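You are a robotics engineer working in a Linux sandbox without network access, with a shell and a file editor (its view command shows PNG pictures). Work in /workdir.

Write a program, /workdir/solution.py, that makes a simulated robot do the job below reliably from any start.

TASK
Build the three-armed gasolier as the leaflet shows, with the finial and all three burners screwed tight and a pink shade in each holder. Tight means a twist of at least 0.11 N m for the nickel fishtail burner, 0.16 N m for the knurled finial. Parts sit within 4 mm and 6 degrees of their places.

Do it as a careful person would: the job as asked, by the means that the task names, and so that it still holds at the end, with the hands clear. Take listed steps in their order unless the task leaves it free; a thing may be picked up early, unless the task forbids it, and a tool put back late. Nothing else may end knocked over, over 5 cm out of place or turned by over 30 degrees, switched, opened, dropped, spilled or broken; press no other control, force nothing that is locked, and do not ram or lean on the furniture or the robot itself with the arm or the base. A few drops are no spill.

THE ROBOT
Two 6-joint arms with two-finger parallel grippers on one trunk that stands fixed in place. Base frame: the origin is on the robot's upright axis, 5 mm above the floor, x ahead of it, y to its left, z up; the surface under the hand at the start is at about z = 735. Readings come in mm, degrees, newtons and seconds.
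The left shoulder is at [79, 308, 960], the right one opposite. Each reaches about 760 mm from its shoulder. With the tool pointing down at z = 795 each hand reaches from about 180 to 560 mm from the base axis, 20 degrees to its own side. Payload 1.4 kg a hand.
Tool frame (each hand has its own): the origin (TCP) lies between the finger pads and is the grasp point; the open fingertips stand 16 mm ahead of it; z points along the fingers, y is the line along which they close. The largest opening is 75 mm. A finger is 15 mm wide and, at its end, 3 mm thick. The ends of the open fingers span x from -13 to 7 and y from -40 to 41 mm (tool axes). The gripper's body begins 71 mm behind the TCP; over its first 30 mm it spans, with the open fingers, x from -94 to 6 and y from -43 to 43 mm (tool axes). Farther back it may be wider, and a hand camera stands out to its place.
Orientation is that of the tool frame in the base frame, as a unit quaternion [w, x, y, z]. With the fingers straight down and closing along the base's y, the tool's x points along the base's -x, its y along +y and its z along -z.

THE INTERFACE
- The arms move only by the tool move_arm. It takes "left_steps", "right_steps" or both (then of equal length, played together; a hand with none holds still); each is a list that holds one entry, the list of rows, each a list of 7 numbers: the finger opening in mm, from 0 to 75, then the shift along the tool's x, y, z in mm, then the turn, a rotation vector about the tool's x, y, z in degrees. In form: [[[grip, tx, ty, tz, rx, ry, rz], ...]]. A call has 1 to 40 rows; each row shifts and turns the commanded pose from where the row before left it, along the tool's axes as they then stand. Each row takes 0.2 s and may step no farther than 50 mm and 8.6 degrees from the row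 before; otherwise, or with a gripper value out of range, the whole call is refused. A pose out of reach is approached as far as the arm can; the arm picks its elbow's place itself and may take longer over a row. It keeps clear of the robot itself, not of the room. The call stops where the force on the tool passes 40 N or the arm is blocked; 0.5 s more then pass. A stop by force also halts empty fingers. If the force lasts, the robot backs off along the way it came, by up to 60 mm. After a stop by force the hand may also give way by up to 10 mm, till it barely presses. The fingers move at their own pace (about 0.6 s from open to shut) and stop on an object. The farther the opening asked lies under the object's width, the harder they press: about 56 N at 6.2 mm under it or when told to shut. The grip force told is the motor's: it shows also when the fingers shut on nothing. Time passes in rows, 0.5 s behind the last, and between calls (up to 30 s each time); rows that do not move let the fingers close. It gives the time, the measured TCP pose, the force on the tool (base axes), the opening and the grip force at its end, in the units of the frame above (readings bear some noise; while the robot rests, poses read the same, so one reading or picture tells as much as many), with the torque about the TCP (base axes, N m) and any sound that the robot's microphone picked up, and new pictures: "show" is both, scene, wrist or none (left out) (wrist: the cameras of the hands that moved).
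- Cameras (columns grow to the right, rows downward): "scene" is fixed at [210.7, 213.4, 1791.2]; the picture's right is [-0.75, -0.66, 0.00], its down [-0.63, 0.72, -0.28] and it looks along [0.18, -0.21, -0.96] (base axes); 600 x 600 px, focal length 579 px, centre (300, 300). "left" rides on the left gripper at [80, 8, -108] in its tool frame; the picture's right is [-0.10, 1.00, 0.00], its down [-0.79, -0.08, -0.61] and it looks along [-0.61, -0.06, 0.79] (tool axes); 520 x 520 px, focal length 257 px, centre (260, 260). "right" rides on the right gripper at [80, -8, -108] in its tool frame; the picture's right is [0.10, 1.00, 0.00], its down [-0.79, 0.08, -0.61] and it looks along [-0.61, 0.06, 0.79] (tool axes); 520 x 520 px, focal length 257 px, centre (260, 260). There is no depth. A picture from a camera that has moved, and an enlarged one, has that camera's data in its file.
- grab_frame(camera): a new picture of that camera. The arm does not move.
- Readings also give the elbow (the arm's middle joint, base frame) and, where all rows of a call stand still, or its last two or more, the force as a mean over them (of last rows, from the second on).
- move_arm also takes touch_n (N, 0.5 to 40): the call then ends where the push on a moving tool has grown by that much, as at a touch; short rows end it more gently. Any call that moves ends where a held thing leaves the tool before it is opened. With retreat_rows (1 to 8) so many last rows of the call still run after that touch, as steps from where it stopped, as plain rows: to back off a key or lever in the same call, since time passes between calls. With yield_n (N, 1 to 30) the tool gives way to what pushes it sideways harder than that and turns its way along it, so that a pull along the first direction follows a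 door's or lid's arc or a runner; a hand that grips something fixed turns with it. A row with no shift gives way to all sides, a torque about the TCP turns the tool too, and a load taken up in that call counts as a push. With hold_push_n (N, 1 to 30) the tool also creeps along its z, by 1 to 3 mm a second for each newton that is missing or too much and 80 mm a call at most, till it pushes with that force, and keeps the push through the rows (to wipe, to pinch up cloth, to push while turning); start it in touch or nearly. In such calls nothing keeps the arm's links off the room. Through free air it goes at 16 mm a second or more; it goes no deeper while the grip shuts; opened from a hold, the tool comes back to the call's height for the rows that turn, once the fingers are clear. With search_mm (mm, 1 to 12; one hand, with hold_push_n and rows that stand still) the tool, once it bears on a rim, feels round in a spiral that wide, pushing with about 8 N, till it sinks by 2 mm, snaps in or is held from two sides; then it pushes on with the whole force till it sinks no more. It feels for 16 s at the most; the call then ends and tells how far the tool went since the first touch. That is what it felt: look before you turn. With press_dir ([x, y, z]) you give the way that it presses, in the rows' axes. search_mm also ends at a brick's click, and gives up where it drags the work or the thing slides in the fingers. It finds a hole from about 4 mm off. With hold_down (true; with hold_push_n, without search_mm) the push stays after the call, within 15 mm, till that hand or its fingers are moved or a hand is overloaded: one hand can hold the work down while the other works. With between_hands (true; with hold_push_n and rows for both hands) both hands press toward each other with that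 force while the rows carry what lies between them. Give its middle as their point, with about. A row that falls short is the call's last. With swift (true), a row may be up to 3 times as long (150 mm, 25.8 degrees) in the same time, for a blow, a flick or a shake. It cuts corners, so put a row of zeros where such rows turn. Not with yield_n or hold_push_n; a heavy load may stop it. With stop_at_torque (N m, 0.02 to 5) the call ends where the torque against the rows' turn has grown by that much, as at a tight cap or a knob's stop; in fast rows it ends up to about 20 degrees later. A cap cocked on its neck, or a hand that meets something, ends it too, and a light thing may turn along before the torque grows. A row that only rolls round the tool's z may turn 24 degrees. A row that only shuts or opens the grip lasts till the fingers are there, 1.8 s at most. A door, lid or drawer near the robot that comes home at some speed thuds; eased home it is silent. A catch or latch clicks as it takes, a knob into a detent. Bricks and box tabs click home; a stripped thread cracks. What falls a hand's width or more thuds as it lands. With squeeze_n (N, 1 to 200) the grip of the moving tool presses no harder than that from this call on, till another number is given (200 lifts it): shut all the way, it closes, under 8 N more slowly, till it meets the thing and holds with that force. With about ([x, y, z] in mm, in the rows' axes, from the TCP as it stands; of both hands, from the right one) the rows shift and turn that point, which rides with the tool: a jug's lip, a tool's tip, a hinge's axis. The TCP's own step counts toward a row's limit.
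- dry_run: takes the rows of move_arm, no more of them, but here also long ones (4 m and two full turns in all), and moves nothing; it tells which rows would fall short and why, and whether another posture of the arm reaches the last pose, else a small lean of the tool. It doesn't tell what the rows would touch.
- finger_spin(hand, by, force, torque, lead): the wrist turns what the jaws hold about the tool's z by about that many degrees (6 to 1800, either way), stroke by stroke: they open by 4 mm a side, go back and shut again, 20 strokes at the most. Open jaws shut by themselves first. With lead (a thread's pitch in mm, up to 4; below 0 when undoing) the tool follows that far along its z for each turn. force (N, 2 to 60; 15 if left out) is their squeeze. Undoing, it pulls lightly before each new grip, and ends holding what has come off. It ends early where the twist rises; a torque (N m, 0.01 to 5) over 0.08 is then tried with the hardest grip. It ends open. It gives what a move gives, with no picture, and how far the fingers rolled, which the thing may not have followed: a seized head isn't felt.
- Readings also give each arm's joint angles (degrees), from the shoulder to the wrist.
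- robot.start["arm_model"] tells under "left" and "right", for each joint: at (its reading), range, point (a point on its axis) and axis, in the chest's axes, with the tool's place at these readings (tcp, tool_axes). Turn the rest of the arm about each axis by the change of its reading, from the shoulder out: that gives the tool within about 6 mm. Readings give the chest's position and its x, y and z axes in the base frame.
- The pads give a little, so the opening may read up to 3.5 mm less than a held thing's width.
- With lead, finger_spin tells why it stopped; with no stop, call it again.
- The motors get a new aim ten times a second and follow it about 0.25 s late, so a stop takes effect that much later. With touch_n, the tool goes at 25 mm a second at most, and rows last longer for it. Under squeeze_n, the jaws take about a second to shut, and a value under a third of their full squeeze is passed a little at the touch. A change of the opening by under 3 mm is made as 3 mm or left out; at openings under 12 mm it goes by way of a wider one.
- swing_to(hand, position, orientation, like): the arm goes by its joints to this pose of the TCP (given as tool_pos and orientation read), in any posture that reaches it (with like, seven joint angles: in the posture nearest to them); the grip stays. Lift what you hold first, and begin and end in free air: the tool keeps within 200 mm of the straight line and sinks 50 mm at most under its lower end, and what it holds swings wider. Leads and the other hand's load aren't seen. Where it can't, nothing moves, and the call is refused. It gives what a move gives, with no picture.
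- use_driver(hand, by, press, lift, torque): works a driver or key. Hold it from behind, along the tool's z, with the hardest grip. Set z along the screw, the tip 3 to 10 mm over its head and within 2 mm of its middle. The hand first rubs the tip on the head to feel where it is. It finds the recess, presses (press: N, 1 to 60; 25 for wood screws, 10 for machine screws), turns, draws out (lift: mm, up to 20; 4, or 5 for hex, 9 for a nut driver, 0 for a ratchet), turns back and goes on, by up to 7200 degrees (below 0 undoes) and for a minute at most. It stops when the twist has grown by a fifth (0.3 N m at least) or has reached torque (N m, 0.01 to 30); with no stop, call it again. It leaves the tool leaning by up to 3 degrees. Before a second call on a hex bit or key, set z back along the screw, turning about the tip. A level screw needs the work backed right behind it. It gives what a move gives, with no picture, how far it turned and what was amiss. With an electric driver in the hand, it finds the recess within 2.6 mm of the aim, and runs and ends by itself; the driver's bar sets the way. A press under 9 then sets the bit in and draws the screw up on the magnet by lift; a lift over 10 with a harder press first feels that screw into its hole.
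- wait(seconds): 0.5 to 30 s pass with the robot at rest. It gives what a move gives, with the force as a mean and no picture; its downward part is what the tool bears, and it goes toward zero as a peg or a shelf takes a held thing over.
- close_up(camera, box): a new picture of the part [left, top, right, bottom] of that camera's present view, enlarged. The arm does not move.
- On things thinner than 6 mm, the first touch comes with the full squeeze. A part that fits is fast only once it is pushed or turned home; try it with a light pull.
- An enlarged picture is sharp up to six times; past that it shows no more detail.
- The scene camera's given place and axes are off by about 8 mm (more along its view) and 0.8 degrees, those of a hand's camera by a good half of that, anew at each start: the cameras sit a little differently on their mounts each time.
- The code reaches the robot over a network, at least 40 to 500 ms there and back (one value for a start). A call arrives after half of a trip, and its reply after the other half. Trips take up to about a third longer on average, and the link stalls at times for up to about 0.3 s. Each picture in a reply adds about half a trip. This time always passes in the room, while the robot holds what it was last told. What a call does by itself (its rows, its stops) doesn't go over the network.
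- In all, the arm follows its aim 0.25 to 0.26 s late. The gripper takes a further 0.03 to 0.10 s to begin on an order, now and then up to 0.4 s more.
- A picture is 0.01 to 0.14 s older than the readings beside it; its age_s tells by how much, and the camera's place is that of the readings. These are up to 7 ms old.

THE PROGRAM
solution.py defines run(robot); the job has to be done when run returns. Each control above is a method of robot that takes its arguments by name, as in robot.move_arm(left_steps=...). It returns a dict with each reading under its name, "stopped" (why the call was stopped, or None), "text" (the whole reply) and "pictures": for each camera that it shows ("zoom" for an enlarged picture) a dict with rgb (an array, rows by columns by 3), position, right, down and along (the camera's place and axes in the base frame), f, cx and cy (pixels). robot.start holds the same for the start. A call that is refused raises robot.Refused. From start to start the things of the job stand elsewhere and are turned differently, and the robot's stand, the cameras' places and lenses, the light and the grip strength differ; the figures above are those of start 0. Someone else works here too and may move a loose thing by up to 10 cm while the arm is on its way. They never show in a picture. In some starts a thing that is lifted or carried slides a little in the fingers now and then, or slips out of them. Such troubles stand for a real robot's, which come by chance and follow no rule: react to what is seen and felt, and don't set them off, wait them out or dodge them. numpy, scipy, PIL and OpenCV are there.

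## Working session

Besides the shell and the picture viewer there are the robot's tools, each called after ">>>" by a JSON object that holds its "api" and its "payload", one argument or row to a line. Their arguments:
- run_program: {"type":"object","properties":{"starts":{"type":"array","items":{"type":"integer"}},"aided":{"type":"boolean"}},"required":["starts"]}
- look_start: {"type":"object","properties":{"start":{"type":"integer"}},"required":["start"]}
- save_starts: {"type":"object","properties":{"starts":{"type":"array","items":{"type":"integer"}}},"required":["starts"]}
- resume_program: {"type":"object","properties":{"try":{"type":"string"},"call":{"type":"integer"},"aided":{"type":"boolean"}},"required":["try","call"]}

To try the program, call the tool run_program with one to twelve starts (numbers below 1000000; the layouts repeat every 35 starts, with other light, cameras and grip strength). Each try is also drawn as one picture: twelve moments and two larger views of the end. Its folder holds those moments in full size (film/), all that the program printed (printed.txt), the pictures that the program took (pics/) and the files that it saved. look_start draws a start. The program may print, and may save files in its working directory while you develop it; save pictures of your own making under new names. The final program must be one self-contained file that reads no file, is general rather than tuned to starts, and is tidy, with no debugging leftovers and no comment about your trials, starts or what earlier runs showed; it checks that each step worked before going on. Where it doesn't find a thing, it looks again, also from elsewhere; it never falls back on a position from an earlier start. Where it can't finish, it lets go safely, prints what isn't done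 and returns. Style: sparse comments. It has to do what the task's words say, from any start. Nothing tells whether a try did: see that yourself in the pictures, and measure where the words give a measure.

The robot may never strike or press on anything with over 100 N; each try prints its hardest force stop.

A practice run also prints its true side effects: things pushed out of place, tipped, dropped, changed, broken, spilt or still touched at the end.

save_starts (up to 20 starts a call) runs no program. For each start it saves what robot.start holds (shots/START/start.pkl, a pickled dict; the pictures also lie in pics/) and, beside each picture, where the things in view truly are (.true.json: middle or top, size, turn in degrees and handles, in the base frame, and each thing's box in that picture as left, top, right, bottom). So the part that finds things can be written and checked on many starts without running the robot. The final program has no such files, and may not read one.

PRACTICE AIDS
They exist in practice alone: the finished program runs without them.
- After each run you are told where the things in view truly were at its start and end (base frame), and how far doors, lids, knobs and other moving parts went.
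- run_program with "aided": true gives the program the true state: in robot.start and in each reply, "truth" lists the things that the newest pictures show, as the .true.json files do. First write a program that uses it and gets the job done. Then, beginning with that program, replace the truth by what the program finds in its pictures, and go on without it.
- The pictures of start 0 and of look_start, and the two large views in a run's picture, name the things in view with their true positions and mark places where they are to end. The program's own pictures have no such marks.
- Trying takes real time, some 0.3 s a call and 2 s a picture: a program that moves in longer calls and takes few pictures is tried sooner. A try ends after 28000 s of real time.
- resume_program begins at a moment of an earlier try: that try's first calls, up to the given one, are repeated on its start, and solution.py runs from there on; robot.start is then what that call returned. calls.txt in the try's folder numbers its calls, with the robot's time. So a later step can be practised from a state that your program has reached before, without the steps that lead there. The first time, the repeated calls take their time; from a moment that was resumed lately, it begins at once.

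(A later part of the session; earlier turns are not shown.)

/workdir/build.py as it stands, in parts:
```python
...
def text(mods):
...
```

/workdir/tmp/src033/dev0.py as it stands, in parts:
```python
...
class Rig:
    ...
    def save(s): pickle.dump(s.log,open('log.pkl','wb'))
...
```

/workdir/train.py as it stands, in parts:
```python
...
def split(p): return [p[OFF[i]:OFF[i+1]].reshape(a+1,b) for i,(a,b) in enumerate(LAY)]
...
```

View /workdir/tmp/end0.png

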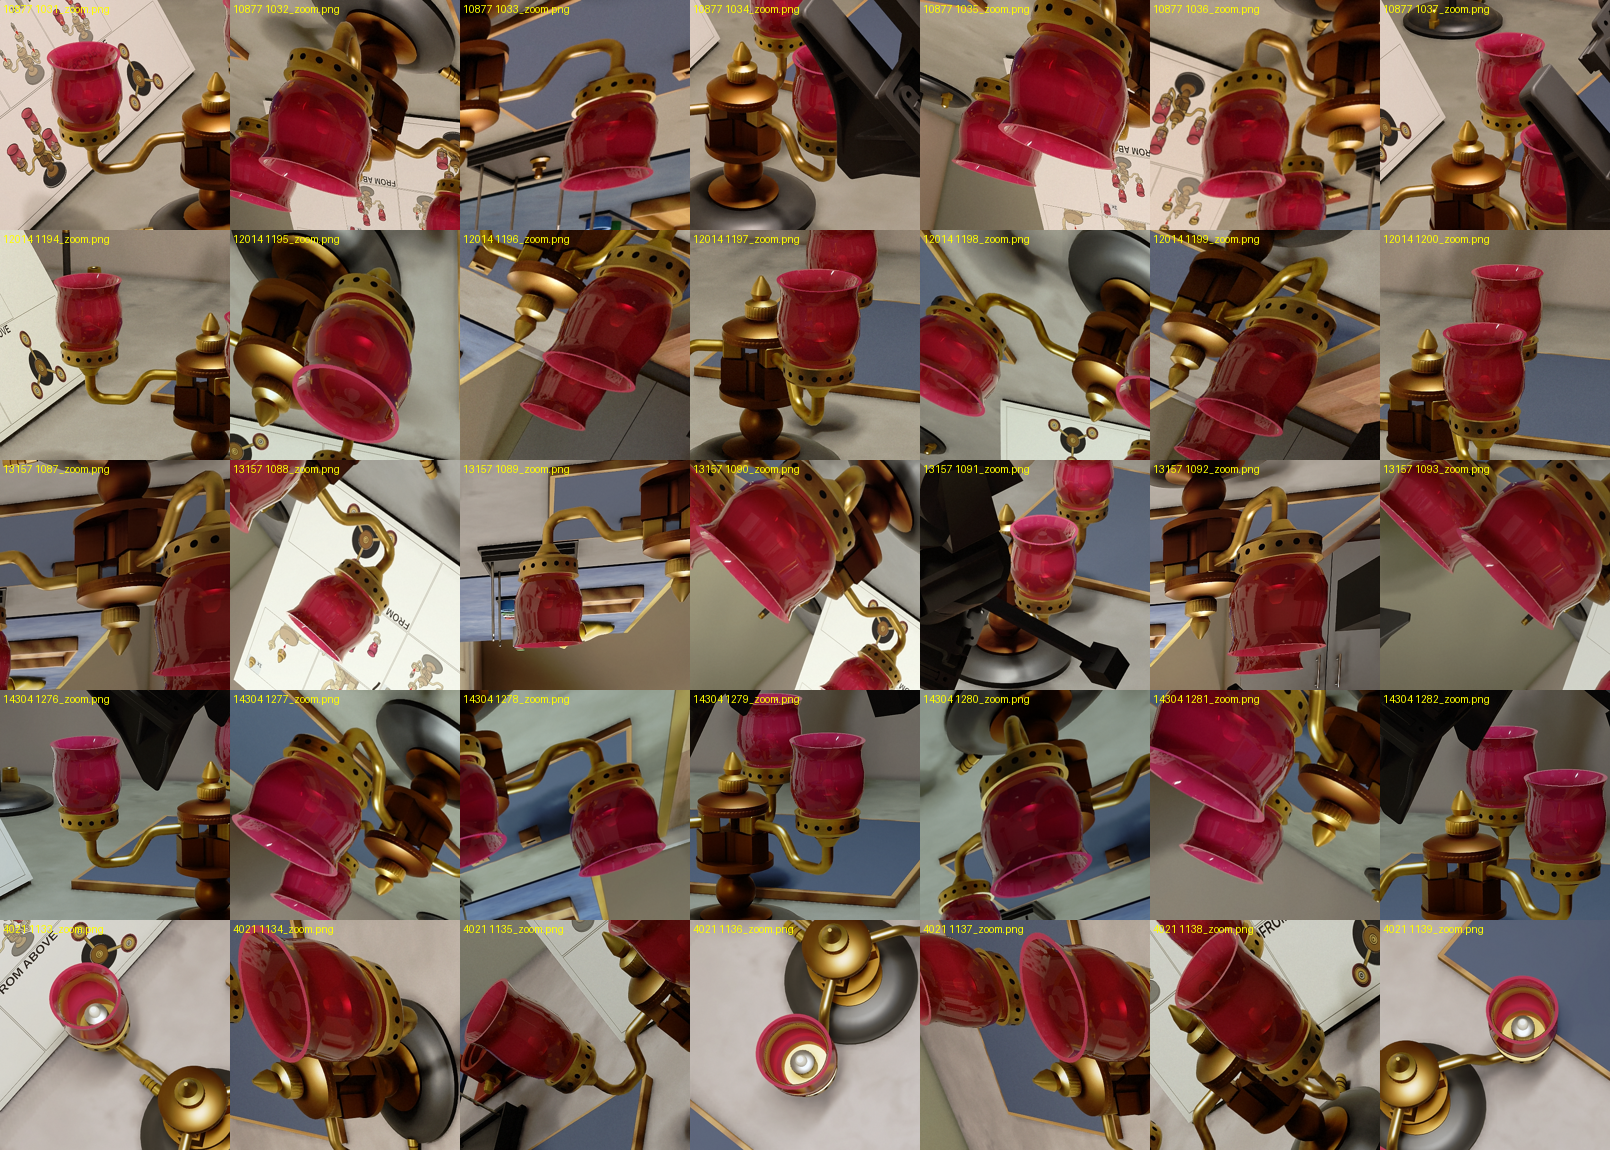

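View /workdir/tmp/end1.png

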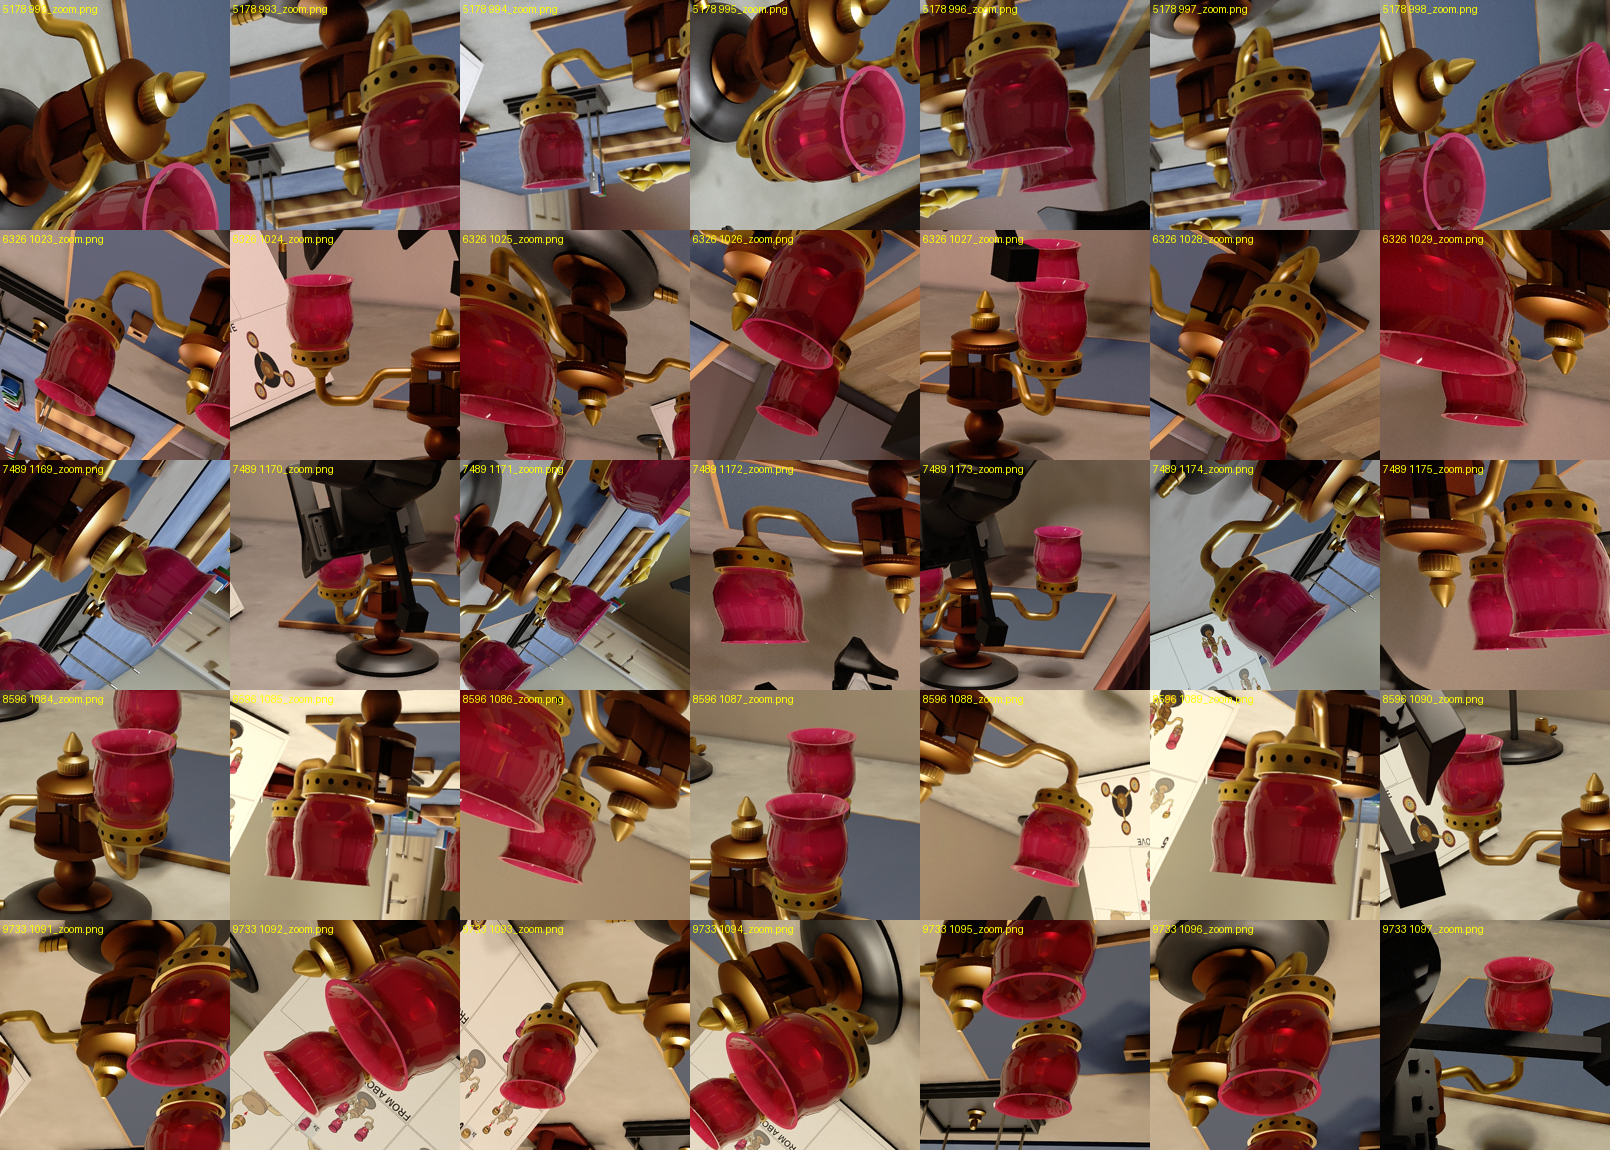

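```bash
cd /workdir && cat > tmp/c.py <<'E'
import glob,os,json
from PIL import Image, ImageDraw
runs=sorted(glob.glob('runs/034_*'))
W=400
M=Image.new('RGB',(W*4,W*3))
for j,r in enumerate(runs):
    ps=sorted(glob.glob(r+'/film/*.png'))
    im=Image.open(ps[-1]).convert('RGB'); print(r,im.size,ps[-2:])
    im=im.resize((W,W))
    ImageDraw.Draw(im).text((3,3),r.split('start')[1],fill=(255,255,0))
    M.paste(im,((j%4)*W,(j//4)*W))
M.save('tmp/last.png')
E
python tmp/c.py; grep -n "def \(inspect\|check\|verify\|final\|run\|survey\)" solution.py; tail -90 solution.py | cut -c1-160 | grep -v '^ *"[A-Za-z0-9+/=]\{60,\}' | tail -90
```

```text
runs/034_start10877 (640, 400) ['runs/034_start10877/film/10_1649s.png', 'runs/034_start10877/film/11_1965s.png']
runs/034_start12014 (640, 400) ['runs/034_start12014/film/10_1837s.png', 'runs/034_start12014/film/11_2155s.png']
runs/034_start13157 (640, 400) ['runs/034_start13157/film/10_1606s.png', 'runs/034_start13157/film/11_1957s.png']
runs/034_start14304 (640, 400) ['runs/034_start14304/film/10_1865s.png', 'runs/034_start14304/film/11_2261s.png']
runs/034_start4021 (640, 400) ['runs/034_start4021/film/10_1924s.png', 'runs/034_start4021/film/11_2319s.png']
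runs/034_start5178 (640, 400) ['runs/034_start5178/film/10_1590s.png', 'runs/034_start5178/film/11_1888s.png']
runs/034_start6326 (640, 400) ['runs/034_start6326/film/10_1676s.png', 'runs/034_start6326/film/11_2024s.png']
runs/034_start7489 (640, 400) ['runs/034_start7489/film/10_1781s.png', 'runs/034_start7489/film/11_2178s.png']
runs/034_start8596 (640, 400) ['runs/034_start8596/film/10_1858s.png', 'runs/034_start8596/film/11_2222s.png']
runs/034_start9733 (640, 400) ['runs/034_start9733/film/10_1803s.png', 'runs/034_start9733/film/11_2124s.png']
443:def run_net(rgb):
1578:    def inspect(self, things, cameras=('scene',) + HANDS, around=None):
2023:    def check_on(self, hand, thing, *more):
2217:    def run_down(self, hand, seat, grasp):
2419:    def verify(self, seat):
2539:def run(robot):
EF@?bB?v;-iaG`M=AJ<+T3YuD81H@C9EMTEEbivYhM7TEkrSrOsO&cPdjL_TDJT<Sdc`Qt+QQuw8a^5>{l03@ogkNd8xr?dx=wRhd#rFJc4rz?fe(DE!Bc+v
q-foLQwQ72y?8g^?dBwa_*hBe6%}swhs1HKJoWVDW%Jqb?tg`HzqLLJ65Tyr$Fp(hj1X@%rWv%A`~T5F`H68RM-ILZyrw(ZktE<)`mn_K;6^|t0kxXre0Fls
%Y>J?s--`EB+6B+w{(1M?L1uVdmW#77Ipu1w%F@Zdep3IPQThn>QwfsA#<?Omxu@_v}Brd($g|xK#%!)rGtw9PnS&5aptA8{K@<C{~wu)!?Co}{fLNGwESl4
rClECP^v{L69DdCNsGzlQz~bRBm?%%Z9`tbE3*<+j;BI}ibb1rN0{w&U+w9gA^_Ef`vFQ@&9pEo^DKQ|6c0}1aFtJFH90qr<<NMSYK6+_UO9;A+QcMn!-Ygc
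EEvtvYG#dET2mH`9z7t;;z%eIYK5hI6)HjO0<ixI2zS5bpaJ&n-`zD)Qui>vEV1LVN!jyGXFI8V8MeXv!S>kt`A-Y^6mdyE1$ssVaV*TRt}0q@3FZ18fFzp|
=_(rEseBZ95jah$JghSwbc##~syt9-uPPmc|GWSINGQCbhpYbm^Kt1Fo1oYZS<ic`934}F5GP&U34OlczFT^$K|ng}=Uso+UZ(SYc~hqR(<z<%7tZxoS%CaN
!5+nwZb90{z8}IfMEUqer)j|q<!)+1u!<1M_BD4XUiLn&ef;!cPccFn;rA`B1z4zo`qW2cETR9yP!a@%c>Pdz{ZlOVLwjmbYA-{H#>n>~X~+P?o|C3S<(G(^
Ce(+m)A(8W&UDEeRdfv(_Lr81#NA^?@9C2-kW4>)^Iqzf@8I(?MTTw&V`@{YltE2k_}KS9ZKU+=!n{)u7*Y-)da$<3krOdg;v%*YF40r-;RAl#N9sBbRYiqa
6pp<s3++t#^uE4<Ohx(cdG}G4gJ&|y8x#}AOWpLSX5-b!&4gH!dGKc`_YJdT^;LPO#I~0j5LBEy#rs6+gC<b~3wvpMFv7INLFV?GU3{_kY9T<bAO_q8euYh{
P+&5bz>OS7g&<Kd>DO>Edlc>q&GnNVFRqH5<stJ%+FbXpCFz2N4`_3VmCTgr=x%{Uw7oU}@QvYg2&xCT*hb+C975+lmv82`gA>Spv`kO*S?C|CsUgDFIv9&f
KTr<AELu+i_~DWAq+@ZD<UELVPM4rBQuFpJ6=D}|`um7zLBlv4@T|+zP$C6-SJW*J%6o=PDZqXs|B@;aSqCwRuXU@1PFH#yZ63|1pOvJ8x@zgwgIQH4k_0nh
f{v#dP}-&CBMU0nh-6}RQe*+;wvi~h>DT@Zj9@Aowy&0gVP`XwQURqX*crT@P>Xn(3TQmEC2y<_o#}8>Gh7c4p~JZ;pg7~D!$Rr;xZ6Uz=}g(uMlyi0#3=Hu
u)AkkcpuGcw!evZ#nc%vDV+2KnLGmYrZ!me9m?%V;2?3tqA~y_(k}kK_~?_3--apdR%ZnFlPLEQjoMgm6bxTfq_LN<=?h|@dXs)fJWuCT65auN&?V)r9)p(~
umoF^-CFbVfoi8bDU!mj$245Ht!}fiVzHYJ{l|z3KIWcvR@V;4RV3?y;k>m5PwwWm4Ro6gf!BRCJfx=5pmq{6X&-8xG1rI>Wr=Dgeu&ELTl5zxk$s}nD%>Dh
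#(S@m?}dDvHt9CfIciWf1e1dAD2tVW<yy;G6srp&O+@zX>&!>WdO=Ik4Ds63y$cr^SM>tO;;&hCS|0d>rfMQjJP;)Gf{Y7F?)yZ++GTL?Ec7hRtf1qd$F=%X
kU5KnR+~1rn&4kLOvSF5LAW$)$&WWfs1F+2jIr&nkyP;8_Yfm^f6=TNpXaGb=RTP??gF^$&e)c{Hr%+UU4PYZX|Ria4MSkCrrPxX%s9@LRG>#`T#j$r7*p-g
k{xTye1T>>)Ae8f=!W`=sYB(IjJmb;N>FD}gKVrE#UfsYG?Fi(6-cyiOOm-$Vo!@}8m(85iG7Y`d<LCkbylvp_V&(yCNutsudLs@oFiv}EcuBYZV;_NBoR@`
VE6F`&6H+EP1C%OQmMkKhmsRM<RY%_5GBUI=vAD0s9mQ>9KNL}6hkHBwtGz4Y$vdICrM5AwjKo~r7py3%*OpHbkRfW0Ef7c4cv@FG*c=*XU@EnU4Nu!0g|X#
F?TAUAz#lCmF#sjhlyu>=&5vkhQ~rktY#EOUI-VjB#yYjG97|Ld)I3Mc^tsAo|dE45RO+DR8AVH3lq1VNPTx_3CUmog1b@h;NIDrlcP;=Q~~#`%Gul|-njRI
y^9LvUi__;BCsZ2nEkemxL#6MZcbg>9u>lwQ%U9tEwpqGlRrViixV6Q4UPT`yAy38_lolnaMQ^?^ok__{V3hHF8XO)`IdD;c9z&H_%fo!?RgBXu1>Y|tr^Kn
*syZbrzTd~z_i6<knO;p6&GKL6YH^Jx+ol`j0o$fXQWi2XOO{tv2Dqswz%$=y&iuE6zB6o>Y$D<njc1K&*|^3wqG4s-{1}m|LhKW#A?VULzsRpV6!FrcK2RP
1>Vs$!kHg(>s}H=c&MxI_&ij*{;jgP%Ar7gIDk&#e~hA2<e6*d)XaA4e~TR@#tZ<CH{-NZ()b_b6f28SRVLe%+4p*)vlqZz<uPve=|y#ykxpT*W5gh@_PM5|
nM$YjJsGtKUjT>v<$*S><~zm(_fEse1gmtI6ogQHAjO!LI6~6-?bg20xAzth-po3n5Dmq3zag&f^B?DV0O?~;bxy?yj4m{Sl0MPN5k=kwqAFXozG^O`3KD~6
xN}=bui=7VXu=ew4Q>Jel$&XmQ|W&2OUj`pWsXq38%S_NP;E*EKuj!}(ls}<*(rEKCzk>qkT}o%Sc&hdH#F<wDTze9O6Ss?-XSelo%1?>0a}Bvb<D)RH0clR
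DS^uC*#{KKtijTUo*r>sOTQF!94^KKTO`jOP|LR8MUD%LrAYo{KmeB9FZShy!)Ks-e5n&Q&{TPWzfB|wiryL?<B&g9tTn=RpqwUfSgLljS+eW{%6RIgWL$>r
$VRJqzJ;%bH@^Ob)!B9P%%Re&Q=&!2svgBQ5F9fU>J2A>F|-(8d+C7W*<gws(Qzlu8c`n_`E2@HEM&7tJS)bP2-R0Te;$h6@Un9*PwP3hvkSF6W7g(Bd9^V|
iCYs?RqNG<W{pDRW5{4_o+GED80AF7`RWG8rank2+&=o~5Oga$R?o-VQ%E#C2<wzWXfI6DEn_G>K%Bf#Y9Mv8tRC<D<`+T_)2uas4nM;md~i+B2S5=X2WsF_
?i)cJ*<fKbU=_ekcn{VQUDPD`izeF;IBAM9!+T}Ln0)Dc+P1BZsj(b`(J=+SV`_&eCkHdGwX+)Csa7x#*Xd0LfWez@VD-{OQ%Y2_KU$YvBhLf;D{mbLb^ZE_
gD;ew&-V?jTFx{i)YSEgb?3l!T~=3PBkIdgD68r)jW}UEng#>Qc(lFk*6%Qu@HWE*fId-5HWJ5l?lz@E=kPhV6DoYjEa(VjJ-6y1rmx_v|Eg;wicM)p6Md0G
uDpTN<^PyeqfR^5T+Hfp3nAPq&yp2bC(N~K^2218&3ze{4Ily!*uu3tf*?F!7G+`>5U}FiW0eej0AgsxJduxISL&sPwY!z#8Mp}axE0j1X2cji9-1T`wz5=q
9@3K;YJ$>^kpn5pCuHr2f2ecS4|{)RI1y32X2lukiJ!T#>R4OH{x6*}M9<H+3qGUrG;cV@TUAyO8lz~TIzwrVG-mvyE55S92NWsZ(wU<#uVZN0Ds5;~HzL6u
lKnan;rRnD>qr@T-)X~bGM2O*kP9Gh#Rdd6Esa6+-s(Sgha+KuuZw87p=wkJ;H%{D;`B$CZ#%h92pIs2`@Ac<{#K;QN<)G%JY~53#VMv!^;)xNTMrmnQ}sbP
iN=4I<21(>YCQ7ibk?wcHqa*0TIw(R-?DIE?+%WkM}ZrP&<?`v1I#0|K(jJ*V~Q1`n0#4&gzF{g``38C#%{PS4zb_)7t1u)0-{aVd-<b94cGmTxIC22=*n`M
93V!|{!$rq7KCxV4cW6f9P*#c`SYxO{i${@&v(UZ+H(5rZVEP}R{&bRc18F-yI-;)N0c-vAKbv4sc$_tGlw3m$-bqf;dLVWc7?l+l(z<o4E9CkH-{;h#Qr>C
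HC}~$c1e?1@z))LN^&TN5UAR;0THZ{cA<&L#H<xW5GT!U^I{8=nmcoi$I2cYwx5sWsV9k4wI`nQiS(!V8Yxg+V`C{%1$PV)>2+^8E3vZ5PA%0hFevx6z#Aql
1bJ`8D3{h+Vf#Bio^SofP9S~Y*lPyIcQg&<OSV60pmo<mcA+r=dis1^um;LjltFn{V}%Y#dPaWTY3W9nhAdFA9CAF`(Wi+&;<0hyPWXhUxXeeHx=yqVs!P-@
v>h*P_h*1&%0bIuYW}IJvt=X1`f|cKY+(m&+Y_m>Xkm_Z0{&aw2Y>zom8?@K681_JZztwwF559{QUmK@mAmj<6TIP9$}R@JHRBL2Kxt~*7*(JKgb-X1J($z=
(n*X6q*)}Ee6)i0-n9NOxfI&6LG>bWykJ|e)pl#7BFBh<kQ>4bsT|pQ>S(SllV)v_R_s$tra~Qp=k%-fQ|0-hiM&alGF;0=FcF?XTz6o2xH$-2E*_|wB!=Q*
d++o3awYb2QiqVRV{*o(8z@5QAm$@ttD!&RSr>rr)SPzh7#qpgQB~~FgCTTH1#Z%6w}>wp<9Xb=j1;&H+@hppv!<A3ef$UbZaT%PyX$jXKZhGwu&x*22AZ7>
BOvc@=2DAT<qyVpKxmYiE>MbWGRN*KI{}?zUKRbs*oJEwU?;`_gCMW*X!EKO<*Wnm$D}X2Q<aCBf}XQC=<-&f;VgY@PTK(?uGYtNYsNsPLg)To2c`KS73%wo
1*6kZWJ%D5V72eP;O*Cm0GKN?B(+PRo=<?rt!Ma?pjX>R*6-S*n{4-lNDo&)MhMh>a!zG!ysYyDP_o(5PBRZ8CLt<7=UxtV<6G)}g2N05y@TXnbUK)Pur<sN
_CeWzmJ)29o`HL~G7##t>E$1YbRgNt*Aik)yPe%<ugA;M$y?8~;Z^VYEm){I4?=n!4YU$8yW2yiU0yIHM6PlzKvy|a&a2nti%%lC8gJMO8dL;T6;YMlOECD|
8pIu0DM}3*Nx*>Sp=L$MVJ<iCof9c=MHV$MaDS`4l|Zl*u1B6Ep6YQT3{sq+WYm?KWI5&WvAjWb+ctj@I1%3b3cUwWmBX|xv6|k6BNB-uA#AQ2tODdvjD29k
6aP#0>7=>LT=E$b%#h&4AQk+KL6r>@=#^xnvo<na>pH*}x*q(=(X%{tf%1Y3fU4&fj1bIc8SF8^pR_X+udJWCQF*+kjffbS%7Ox2ak&p{UfmS}oi9Pi(E*y_
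6ZEnwn-Zlbow28I3m2kF(J*PG*X#_$XDiR2{=B@(x2+vxn_Yd9helk9$hSG|n(GK|bfA$@1$uU18-2+532RAt{I4F~pQd5^a0uMrv5L=5!uAIl3H40t+Gsbe
n?;V3PQb0{2W%{dpS)FR$h{sfNJJgSuLIAFbias-k=`y6@%Vs0Yx?_{;#enrUN(jyA?wUm#`TA-%9)Syr7b_3Op7_NvScvfK~PmD;<xIkz)#$gJmQf0+vkUb
F@-0KQtESpi^Yj7C<Hgy*?Fvi;3lFJg3j}3%E3{Ji-3151QspgxD2nJ7k<XpEHWla&&rZ=nnppD(ZCb&nH*4B0vAA!7%9J2HMQV>&Fl^7;3c-IrBa#LjVD|+
B`pz_JweQP28}fbtnYB?f~<LL+9e$pXkmtd7THO!lLFPMdk!}&OS<jw^RR`m!gUHyXVdX4p3rbap$U(Yo#-p3d3J(TVjro)Z1#94M@LQoo7=**T4wJRj%Z4#
+=Ns~Q1Kz{nC{nK9H5Lt@|VLM_mi-@Ie`9d&^oKIAf&VN`!qtV>wHes)S1bX9$N8snu&yuR>RghEW#`0I_(&=E(0++;l~>Un<~b#l`#41PkWGLb3Hr%ZF9)l
vV6DF9VKP_+My%(`rN!{iD^q=X5L2G`|mA+>oP}SdI(A$J)iF%^6BnUO6sM}p@u9hBby;ZeZM;Xv7Y4fDSn=lY79Nrg&J^%zl>ZN8JNwMXAZZzuL}p|rzyXw
`$s&Lp~$XTTpQ8^W6IE!3>9?7=CvTaZ8H=>N&b&RiucJiIa3qR*>F8B@4J1X@Bzn|d2Vo@v%<Ph;`$9RVs;dYq_x%n34SWOYZX^|s)t6V1?5IzSxT7NiaV%h
9*Jzfp9bbW$gRAd3>q56WEPcxhi=MMV`~phbYts&M#WdWb8G_tf|UbYga#133gO;u^Q8}B&bTM?YnyqS%h>ZNe^lKr@%~dI=0xzFlTc7bu=(J#ObIqlAE0sT
%!k?xer~@sh|NK0T<Y`fO?nhkIKk%J{cSQ4OH4B1<-v}eand7+_>Y+9-i-NqUfz<fC;TgRTh^Pd-k$Rj8oQTSTZ{$+sgU#oW(>`M&39qTEy(I&3E=Wq0<b8F
*@XfIZvcYDu1RcU&6zEl@aA+muda?3z!^JXru=>Hj0hudQVd6!F)J<?Oo0wN;riBusjbUruv}4ZX-6@Ylh`fB>HqfG@b7EX(T0Q6t$;jpErmrYpIG0IG*|dX
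@<FGjA-1SQGcxhOV)XfEW1nJ`wU`(Oj^=Zaw5>7OKy_@hq?p38O5Mrf6#Gk&P=)3sk_75rRv?Y5S&C1&wB_QAj_z;kp5)FZW<?EGuF_ESBc>*I>Hgh5Jof1~
=EAIFj?;(hY_53lRBWfhRW#rS(_V@bOd<yg_|KiT9rg*OiD<U(6apL8FrC@Rf!)8dkj#SPLx?6#jH|d8r1+Oyj)hiNq%#2C{1={!-j?TwRj&Ndx^PRx=sTNL
X?lK?f@gVXv6MX3cyM=phc)i`Yniw1(=~u6vWhCMh1iCxC>Dd##s(lE^Y^#$x(a;`c74^TWMLm8tFNA>I0zo&OLIp?v{=YK63rFgd`O63H)$B8clOJJeboxt
6D?*En1c@N*fQ0WH%{i2MQly(Zg_o=6n=3)^&U^i!`O$^jrJ7nvY3Eh)=xg$gg-PM^d~($$R6?%AF8*!c5bszYKAf+l9V9qXiUX0`qIvBxfbo2A-#4zN@y3z
X?A&hQmR@L!XU#+V(bfKXs{Fb@;B>vC`shSK8vSpxls82zmwLM>xSn{Yn;^jJv)FJ?BrGVNPc`=`=QU5_5W0vzeP<4lr1W_a5MDO_K|8Y(J(2~r<M(6J9()-
{3@@GlsKh0B(e(PueExW!%`fkX)}DDy?Ku6SHm2r61Wl-=0p!HRSO2?qQN{9XG8Q$`p#dc<bq6^YciaFCg-yFE?hQ5*^5ZIe%;Q`{_0R*WLSc~J`bh8j3#LI
ajfBLMJG(X9ui<3tqg<-)~9A6KrYxNSprCRV<CRwJ<p&<*-zL+eSiSAn3h~4tfJeX`Sc{kAVOu2>Eiq7pVh=Z6HFY6&N1=g$qg*0P69qkS$>;y!iK27rGYQC
!z09l3a=AF{LK5WNZMpF`_pyyL&)iZxXJP*6u%R(|Egm%Ctzky{=QGR@&6jm8K8ZKOof{1#NV^braaa#`fBWFgV@|5pRu4S#1=afc6pdQ3*fYJ)jRO8CRG9N
^eQ&51Tq&KH7FpVcWSrjS_7LABlA95dm$6);P$}VQ<>`C_Vd;sKTD<C=6Q1>ZhCP?;F56Id*QB&%4e2p(OWm_AyHN3Cxwhs)B?1<=k;O(IpxgO!$>D_e}{N`
lR1MbKE5SAd*zb4x6}5=E`s=ppu|7J>c#+d)*a@yi%nZNYtb!q%HrR_{*?xnY0Jsi(Zj2s`;$&_F<sF`YS<+OBG=|^cgy>N%o+$6n)d7EVa|x*#w*^9FvBbN
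NeROeazq1Zf(Ck%+IwF5%=Jzpqn(}8PYq%mW3tB@ptibm#bKJn(6X0$0<ddv?iZLF7<SMXA5ME@rL(+R*Q68P08#Y0vfKBRIGfn3?Iw^BeAyIC=7PVNO$Z~T
`S7XguovnKMu<U^uE?f7&{bosz8{Y(s$9xSA|Zf7T8QqIMnZ;X0#Oxl;-5zSb-~<Q5-M?UT23L5&BwiWs^~97*h{+M0x$!JXYtsAY>IeDIGzJxste0D_?LI9
`ZvNnI-+0S5kj)7<W{+e3H)|QF&I=8g&Ti-mvvY5!7^e6sXE6Ly-H%o$uu4%#5ORLCMLs%E<~_FUuq|7lpv)n81Ji!(dc1a^DtQo#Z?f&%lwMCo3!XG?`+G}
I4bwau~MATd0qs&!o5its<(94&8Oqpybz-K$MtY_(iR3F!-02!psH~Wpf6>@$m)tcg0K5%(KskCOmA{?su3*{B2XliwXh=OkY5-nIyQiBezeN=%gR>?HH!=F
Dc+W$Q(2TDO9mqsX9>HJplZy70^ASKjFtM%FlbM+Kg|AT56>3o!tAr0J=Tr^?S{TUIr9)40z8p+n%y{v&Ayk(d>xi!8RbuPEr{9<BAl30^7rW%$?$2v4j9lH
jQp5q;Cs9Hs@N!*{G)02VAW_zq?3j2KRXs(@~6M7^yg5{lntan);?Pc&0HzG3OP;DtiIHrCK?t+)h4@(fb|8OA$CqZ5{e$<u;gC`Jp%=02P+JDtn%NLjA`Pa
#tQwsb;d6na7C`dB~8GDL36QIKym!6sKmOe^lF5I9e8S`MBYI`n#cGAzHg?en+t*|d)}O0pEh3gd{)s=>)#M9v<I&;>V9bnNH}+H;im0dbbaly1rffh|3Cbu
?yS9ow_Id0%kCBk2KQ>M*q76xD0837k}|s~9M>Vt-Gh6f4mBXc&f1_vEmITl82?QyS&!-J$!JHIr?lPsN^(SHhysNXDuuqSXP#AW%Mq2;%p1$4VRtW5kM6<&
tc6IAwurl2Hz8-n_hd~wEsGuE-=r~~mh;Y<_<=lZxe(UrHLs2`xw@Ty36Mgd+eJUT4ZeiU6e+GwR4qfGemob?%+44D5{D%fa^?(4{jGhL)x~bJ43eq8^uEhT
YP>#NA%DzDWb~h|rwPZxxebV*C*kX<;ZA0uml;94%;db{_C)OqTemoeFB@UH^xO0RL>s``te|2>i+xbv%L#3On<wo`3D)duuHTnZugYt^M{4WTOCZDBA?)Lt
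9nUul@eiOGBcMt0LOHhb!rt@YJ1toubs>}lKRnJ7oHY`Kpt{z*@CS?vz31Z8C+(lkltfD%ro9C_ySvp<B}Y7qZ=G@raee?Fg~UqNF&+R8k0=ZEh-yA9M34vY
H#ap88sXu9ctwF4+7Hp{m*;ay3lyF|R_o#Hym1tf(kd5-x>t-wuP>(JRt3RhHdFa8){dp_X<qp(`B`4b0$x-*efp%33WJD@;Z4<H)cjs_928d$uVFi@pRGmO
>9~g)uiGP(iCss<nc=MBKhTQH$MwXp$7oB6$U<Q;94zD4gv`0PIjFQ?g*5IL_lJp$LArSCZjhUP$@g=x1@hnC{`iBt(0y#^%3#s9w!M7oZ3<4S4rh_wM`75u
v5@cKX;roMm}IPQoa%yTZJ-GP<(Xm%Y}4k&oyZj4ZC+mbTHk6=p%Pe?_ZilVNPJ(N<g5(*f2W5kx&x=PqbK>EZCYZqXG6S>2^s_F+JHRV9M|NGnN+qs28ldC
r;5vDV-`JRXWcbUa8(6j(|o<*hiSTWw^`9At$~#l5XefAUmwlg?tT#0?igor=6`S^p-yg-Om6cl&e)K`TF$^9-gfXS{4TgoRe2ZGgjX|ADaFx;C&hJa9Y|${
*&kx$%51N)io9MYDa>wo;<^I!R5O9WGHAHJiieYnY~ar@s%TF&xL^EWhj<cmnRUgN&(2T#BTKyEm0qiJx5m{^#mCPc!d0BP8MmDYuKzI&Mm))#k_)$@FE9GL
I4vKi$jU{Ui~a9*q|JLW{YX1{VPs1^GEfRB$?pRAcq=(l0X9J655>*0A(KbntmTtohe5>)mF<~$VR}=1B_NB;g4xh)6sHnIRoX;01LO2~HP+mA6+!V=gSIRf
Yp;;<Mn;pp9!bhpzr6<TZV3GEyEVwnpB~$kW$(sRfVxVaj!-)ME8Y5LG}}#7RwpE5;5`f>VC;X`2oYr$Rc%2+2{_AZ;+dOBoaZ6?t};`(JMpEW4D*l=c2~mM
Xy20{k=7XP!?P4uS9#AeJF(G7_y2vtvIke&m9i``7CoK2bWyxkl|x5teYXO6tPS_muhxf9^^|x@b5iTK*N(n0zZ3?-=Wfk{lt8by+!qZ!Ulmv2I0UYok*Hy~
rq4nbz2#$VPvmJyeQ<m8L$`6C;|yseq)_%w0wE?34>9Oqt?Lbsjv~~JGUbEgANZmDztV2j_Zk(j8We75?efO5MYNXqtyPR3NSP-iYiCU|ndTeaEr|F;C^v{m
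`lZIGjtW+IzBY$rpd_~|!8c$8zUC&!vAL1eya~{by}MbI@&}q6|Cu_HDE`%C0r)=suM6yuT~PiHc@zi^?5PH}YP)z^LwRzo`Tl*Ytnh`8VLIM$+mW(hP3UiB
Ot6DAP2zq4d?Bp$9AIx10sZD`g7IK%*Jmz-cWYPsjStlx{r__?G?yQQurSL(#I)qo$B^VBRVif<P~ta8XS+j}G3WMkV6|g;LXRgEOlon#Jc*dkBq966Zu0;o
M2+!o*%FUePzMJo*eH&bD4O$`FK28`pf{B3v1JU%&N6l_!dPb9M3T!g+y_`-U%{Ff3*APj?RGcN_ti;o9o2e#&$jArYyePxh+D12JS%Vo%-&~LZD#5kx8kj4
RI5W)b@iVqwacSYNj3?ESuP<M%BVeat1|54zbKz^xRyeGmq6O&yX;hkpbj(V>C+#|%bXifUriZbR<XL^)l!oua|B2iqPVlYFfRoOHWIfS9TGx@8)M;8YsOhO
K!2sB4iT)w$p9+({15;DM#v(qE*3ov00Hdw1eneVqLyGavBYQl0ssI200dcD
"""
```

```bash
cd /workdir && awk '{print $4}' runs/034_start5178/calls.txt | sort | uniq -c; sed -n 2200,2300p solution.py; sed -n 2415,2560p solution.py
```

```text
    396 close_up
     22 grab_frame
    511 move_arm
      2 swing_to
        for camera in (hand.name, world.other(hand).name, 'scene'):
            if part.seen <= before:
                self.inspect([part, seat.parent], [camera], part.place)
        across, above, turned = miss(part, seat.T)
        if across > 3 or turned > 10 or above > seat.depth + 1:
            raise Trouble('the %s is not on its thread' % part.kind)
        T, degrees = swing(world, hand, seat, raised(grasp.T, max(above, 0)))
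        if degrees < 30:
            raise Trouble('no room to turn the %s' % part.kind)
        back = (rotvec(T[:3, :3] @ hand.T[:3, :3].T)[2] + 60) % 360 - 60
        self.roll(hand, seat, screwed(seat, raised(T, 1), back), -back, 0.3)
        self.glide(hand, T, 0.7, rows=6)
        self.set_grip(hand, 0, squeeze_n=squeeze)
        if abs(hand.width - grasp.width) > 3.5:
            raise Trouble('the %s was not gripped' % part.kind)
        return T, degrees

    def run_down(self, hand, seat, grasp):
        """Turns a part down its thread with a grip that slips before it can turn the stand."""
        part, heights = seat.part, []
        for stroke in range(70):
            T, degrees = self.regrip(hand, seat, grasp, 20)
            heights.append(miss(part, seat.T)[1])
            descent = degrees / 360 * LEAD[seat.kind]
            back = int(540 / degrees) + 1
            stalled = stroke > back and heights[-1 - back] < heights[-1] + 0.5
            if heights[-1] < 0.2 or stalled:
                break
            try:
                self.roll(hand, seat, T, degrees, weight=-2.5 * (stroke == 0))
            except Slip:
                break
            if hand.weight:
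                self.glide(hand, screwed(seat, T, degrees), 0.55, False, rows=4, weight=0.0)
            part.local = part.local @ pose(None, -min(descent, heights[-1]) * UP)
        if heights[-1] > 2.5:
            self.back_off(hand, seat, grasp)
            raise Trouble('the %s does not run down its thread' % part.kind)

    def back_off(self, hand, seat, grasp):
        """Undoes a part by a stroke, in case it sits cocked on its thread."""
        T, degrees = self.regrip(hand, seat, grasp, 200)
        self.set_grip(hand, grasp.width + 12)
        self.roll(hand, seat, T, degrees)
        self.set_grip(hand, 0)
        self.roll(hand, seat, screwed(seat, T, degrees), -degrees)

    def screw_tight(self, hand, seat, grasp):
        """Turns on by degrees, with the full grip, till the wrist feels well over the twist that is asked."""
        world, tight, twists = self.world, TIGHT[seat.kind], [0, 0]
        stand = world.one('stand')
        was = stand.T
        while len(twists) < 70:
            (T, degrees), angle = self.regrip(hand, seat, grasp, 200), 0
            with suppress(Slip):
                while angle < degrees:
                    angle = min(angle + (11 if twists[-1] > 0.4 * tight else 18), degrees)
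                    self.glide(hand, screwed(seat, T, angle), 0.6, False, 12, 6)
                    twists.append(seat.T[:3, 2] @ self.reply[hand.name + '_wrist_torque'])
                    felt = np.convolve(twists, np.ones(3) / 3, 'valid')
                    if felt[-1] > 0.6 * tight:
                        world.jolt(1)
                        self.inspect([stand], [hand.name])
                    enough = (felt > tight + 0.02).sum()
                    if felt[-1] > tight + 0.065 or enough > 5 or enough and miss(stand, was)[2] > 4:
                        print('The %s is tight at %.2f N m.' % (seat.kind, felt.max()))
                        return self.set_grip(hand, hand.width + 14)
            twists.append(twists[-1])
        raise Trouble('the %s does not get tight' % seat.kind)

    def move_stand(self, site):
        world, stand = self.world, self.world.one('stand')
        T = np.array([stand.T @ turn @ g.T for g in grasps('stand') for turn in spins(15)])
        shift = step_to(np.zeros(3), inv(stand.T) @ site)
        stops = [stand.T @ about(np.zeros(3), share * shift) @ inv(stand.T) for share in (0.5, 1)]
        costs = np.array([rate_poses(world, hand, T, [30], HOVER)[0]
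                          + sum(rate_poses(world, hand, stop @ T, [30], HOVER, ignore=[stand])[0] for stop in stops)
                          for hand in self.hands])
        if np.isinf(costs.min()):
            raise Trouble('no room to grip the stand')
        hand = self.hands[costs.min(1).argmin()]
        self.take(hand, stand, grasps('stand')[0], Choice(0, T[costs.min(0).argmin()], 30))
        self.glide(hand, self.tool_for(stand, raised(stand.T, 5)), 0.6, False, 1, 8, STAND_WEIGHT)
        self.glide(hand, self.tool_for(stand, raised(site, 5)), 0.75, False, 5, 10)
        self.glide(hand, self.tool_for(stand, raised(site, -1)), 0.6, False, 1, 8, 0.0)
        self.let_go(hand, stand, 30)
        self.rise(hand)
        self.check_on(hand, stand)


# ---- The job.

class Job(Fitter):
    def __init__(self, robot):
        super().__init__(robot)
        self.seats, self.shunned, self.site, self.ready = [], [], None, False

    def ghosts(self, seats):
        """The parts of these seats, as they will stand."""
        shift = self.site @ inv(self.world.one('stand').T)
        return [Thing(seat.kind, shift @ seat.T) for seat in seats] + [Thing('stand', self.site)]
            self.world.jolt(2)
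        self.rise(hand)
        seat.done = self.verify(seat)

    def verify(self, seat):
        """Looks whether a seat's part sits as it should. One that does not counts as loose again."""
        part, before = seat.part, self.world.looks
        self.inspect([part, seat.parent], around=part.place)
        for hand in sorted(self.hands, key=lambda h: np.linalg.norm(h.place - part.place)):
            if part.seen <= before or (abs(miss(part, seat.T)) > (2, 8 if seat.kind in SCREWED else 2, 4)).any():
                with suppress(Trouble):
                    self.face(hand, part.place, 220)
                    self.inspect([part, seat.parent], around=part.place)
        across, above, turned = miss(part, seat.T)
        there = part.seen > min(before, part.missed) and across < 5
        if there and abs(above) < 3 and turned < 5.5:
            if part.kind == 'arm':
                self.world.lodge(part, seat.T)
            return True
        carries = any(s.part for s in self.seats if s.parent is part)
        if not (carries or there and turned < 10 and part.kind in SCREWED):
            self.mount(seat, None)
            self.lose(part)
        return False

    def lose(self, part):
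        """Lets a part count as loose, and doubtful till it is seen again."""
        self.world.attach(part, None)
        self.world.loosen(part, (2, 2, 2, 5, 5, 5))
        self.world.fallen += (part.kind,)
        part.belief, part.searches, part.best_scale, part.match = 0.9, 0, 0.0, 0.0

    def work_on(self, seat):
        """Does the next thing that brings a seat nearer to being done."""
        world = self.world
        stand = world.one('stand')
        known = seat.part or any(part.belief >= 1.3 for part in world.loose(seat.kind))
        if not known or stand.missed > stand.seen or seat.tries % 6 == 0:
            self.take_stock()
        if self.ready and miss(stand, self.site)[0] > 20:
            self.site, self.ready = None, False
        if not self.ready:
            seat.tries -= 0.75
            return self.prepare()
        for part in world.loose(seat.kind):
            if not seat.part and (abs(miss(part, seat.T)) < (4, 2.5, 4)).all() and part.belief >= 1.3:
                world.attach(part, seat.parent)
                self.mount(seat, part)
        if seat.part:
            if seat.kind not in SCREWED or seat.part.seen < world.looks - 3 or miss(seat.part, seat.T)[0] > 2:
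                seat.done = self.verify(seat) and seat.kind not in SCREWED
            return seat.part and seat.kind in SCREWED and self.tighten(seat)
        parts = sorted(world.loose(seat.kind), key=lambda part: np.linalg.norm(part.place - seat.place)
                       - 200 * part.belief + 300 * (self.tries(part) // 4))
        if not any(self.advance(part, seat) for part in parts):
            raise Trouble('no %s can be %s' % (seat.kind, 'reached' if parts else 'found'))

    def put_aside(self, hand, part):
        turns = sorted(rest_turns(part.kind), key=lambda R: np.linalg.norm(R[2] - upward(part)) - 1.1 * R[2, 2])
        spots = np.roll(free_spots(self.world, part, self.reserved()), -max(self.tries(part) - 1, 0), 0)
        self.shunned.append((None, part, None))
        for R in turns + [tool_rotation(0) @ part.local[:3, :3]]:
            for spot in spots:
                goals = [resting(part.kind, turn[:3, :3] @ R, spot) for turn in spins(45)]
                costs = [self.room_for(hand, part, goal).cost for goal in goals]
                if np.isfinite(min(costs)):
                    return self.set_down(hand, part, goals[np.argmin(costs)])
        raise Trouble('no place to put the %s down' % part.kind)

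    def free_hand(self, hand):
        """Leaves what a hand still holds on the table, and takes the hand clear."""
        world, part = self.world, self.world.held(hand)
        if part:
            self.set_grip(hand, 0)
            if part.kind != 'stand' and hand.width > 2:
                self.rise(hand, 30)
                self.inspect([part])
                return self.put_aside(hand, part)
            self.lose(part)
            world.hints.append((part.kind, np.r_[part.place[:2], world.level + 15]))
        if hand.grip == 0:
            self.set_grip(hand, hand.width + 12)
        if clearance(world, hand, hand.T[None], hand.width)[0] < 12:
            self.rise(hand)
        if part:
            self.look(hand.name)

    def recover(self):
        for hand in self.hands:
            for _ in range(4):
                with suppress(Trouble):
                    self.free_hand(hand)
                    break

    def review(self):
        for hand in self.hands:
            self.park(hand)
        for seat in self.seats:
            if seat.kind in ('finial', 'shade'):
                seat.done = self.verify(seat)

    def build(self):
        self.wake()
        for hand in self.hands:
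            self.aim_afresh(hand)
        self.take_stock()
        if not self.world.one('stand'):
            raise Trouble('the stand is not to be seen')
        self.seats = seats_of(self.world.one('stand'))
        while not all(seat.done for seat in self.seats):
            seat = next(seat for seat in self.seats if not seat.done)
            seat.tries += 1
            if seat.tries > 20:
                raise Trouble('the %s could not be fitted' % seat.kind)
            try:
                self.work_on(seat)
                self.shunned *= not seat.done
                if all(seat.done for seat in self.seats):
                    self.review()
            except (Trouble, self.robot.Refused, np.linalg.LinAlgError) as trouble:
                print('Trying again: %s.' % trouble)
                self.recover()


def run(robot):
    job = Job(robot)
    try:
        job.build()
        print('The gasolier is built.')
    except Trouble as trouble:
        undone = ', '.join(seat.kind for seat in job.seats if not seat.done)
        print('Giving up: %s. Not done: %s.' % (trouble, undone or 'everything'))
        for hand in job.hands if job.seats else ():
            with suppress(Trouble):
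                job.free_hand(hand)
                job.park(hand)


# The weights of the net, layer by layer, in the form that net_layers unpacks.
NET_WEIGHTS = """
{Wp48S^xk9=GL@E0stWa00000Hz$|Y;n7a-{r~_q|NeNk6o6hhc}n=(TUoXK8DI)=&bE_$PhR#EA34mh?E-{ra}SylAt{d$gijIiI+8$K)}>@eCh_l;{zj?r
&q|Frsb&IqG11iQb35^4dUpM{Oz0Kk_Qg)IZ9edcfP;8Jp9e+&EM|gKY649V7lhN-&+XXMaH|P1bp?g7t*tOV2bI&(U{t^_O)>)NIUt|2f)OFT%0glLt%GtC
;V8~MZ?XiFfuS2%p@ojhv*+Ha5~zgvo6tsfg}j+lY$+gY%{`-`0*eFS&yg@7+E<U-5nH32sks`)9Y5Dwd^m%a5?_XnxkrlZOd))i4BN%_+&R7wRD|Ivz#0Q#
n}U2?{~P~mzX$(y`w%YvDcg4C0~qtl9j~Z7MPHIU&6Uh1lzd|B*R(wXO|r)rMqaYIv{DwSDb}Fym5rpDQBE^YNB+>=bR377oZ8K`OH#Djmu`a@w?zi`9RF-M
t?uWbFN37}fnP2g<ZW<X8pc4)s}7^x?J*5m)=mh$F8w^UE=y`msyQ0Va#|s1n%m8_%F~ddqe^_B)brCrNGWI@IKb0e6Pq^VpJW_!=D!Xjy%*ML;V8Yl!}O}S
n_5*8Z*JY(l1t*GJ0VQ2Yp}LP^$cJVvNv0kvVPci`^AB`6r3_%x}C>{iNo-8)IBB){4r&ok2vkp)MF4zxLeo+4Iu1taG0!$z6!Vxn*iEf(oAK;(TokxW1sB|
```

```bash
cd /workdir && cmp solution.py tmp/final034.py && cmp solution.py runs/034_start4021/solution.py && echo "solution.py = the one tried" && cat > tmp/d.py <<'E'
import glob,os
import numpy as np
from PIL import Image, ImageDraw
runs=sorted(glob.glob('runs/034_*'))
W=260
def pink(p):
    a=np.asarray(Image.open(p).convert('RGB').resize((64,64)),float)
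    return ((a[...,0]>2.2*a[...,1])&(a[...,2]>a[...,1])&(a[...,0]>70)).mean()
for part,rs in enumerate((runs[:5],runs[5:])):
    M=Image.new('RGB',(W*6,W*len(rs)))
    for j,r in enumerate(rs):
        ps=sorted(glob.glob(r+'/pics/*zoom.png'),key=lambda p:int(os.path.basename(p).split('_')[0]))[-170:]
        k=np.array([pink(p)>0.03 for p in ps],float)
        first=int(np.argmin(np.cumsum(k-0.5)))+1
        for i,p in enumerate(ps[max(first-6,0):first]):
            im=Image.open(p).convert('RGB').resize((W,W))
            ImageDraw.Draw(im).text((3,3),r.split('start')[1]+' '+os.path.basename(p),fill=(255,255,0))
            M.paste(im,(i*W,j*W))
    M.save(f'tmp/burn{part}.png')
E
python tmp/d.py && ls -l tmp/burn?.png
```

```text
solution.py = the one tried
-rw-r--r-- 1 agent agent 2821935 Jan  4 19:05 tmp/burn0.png
-rw-r--r-- 1 agent agent 2931358 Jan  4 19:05 tmp/burn1.png
```

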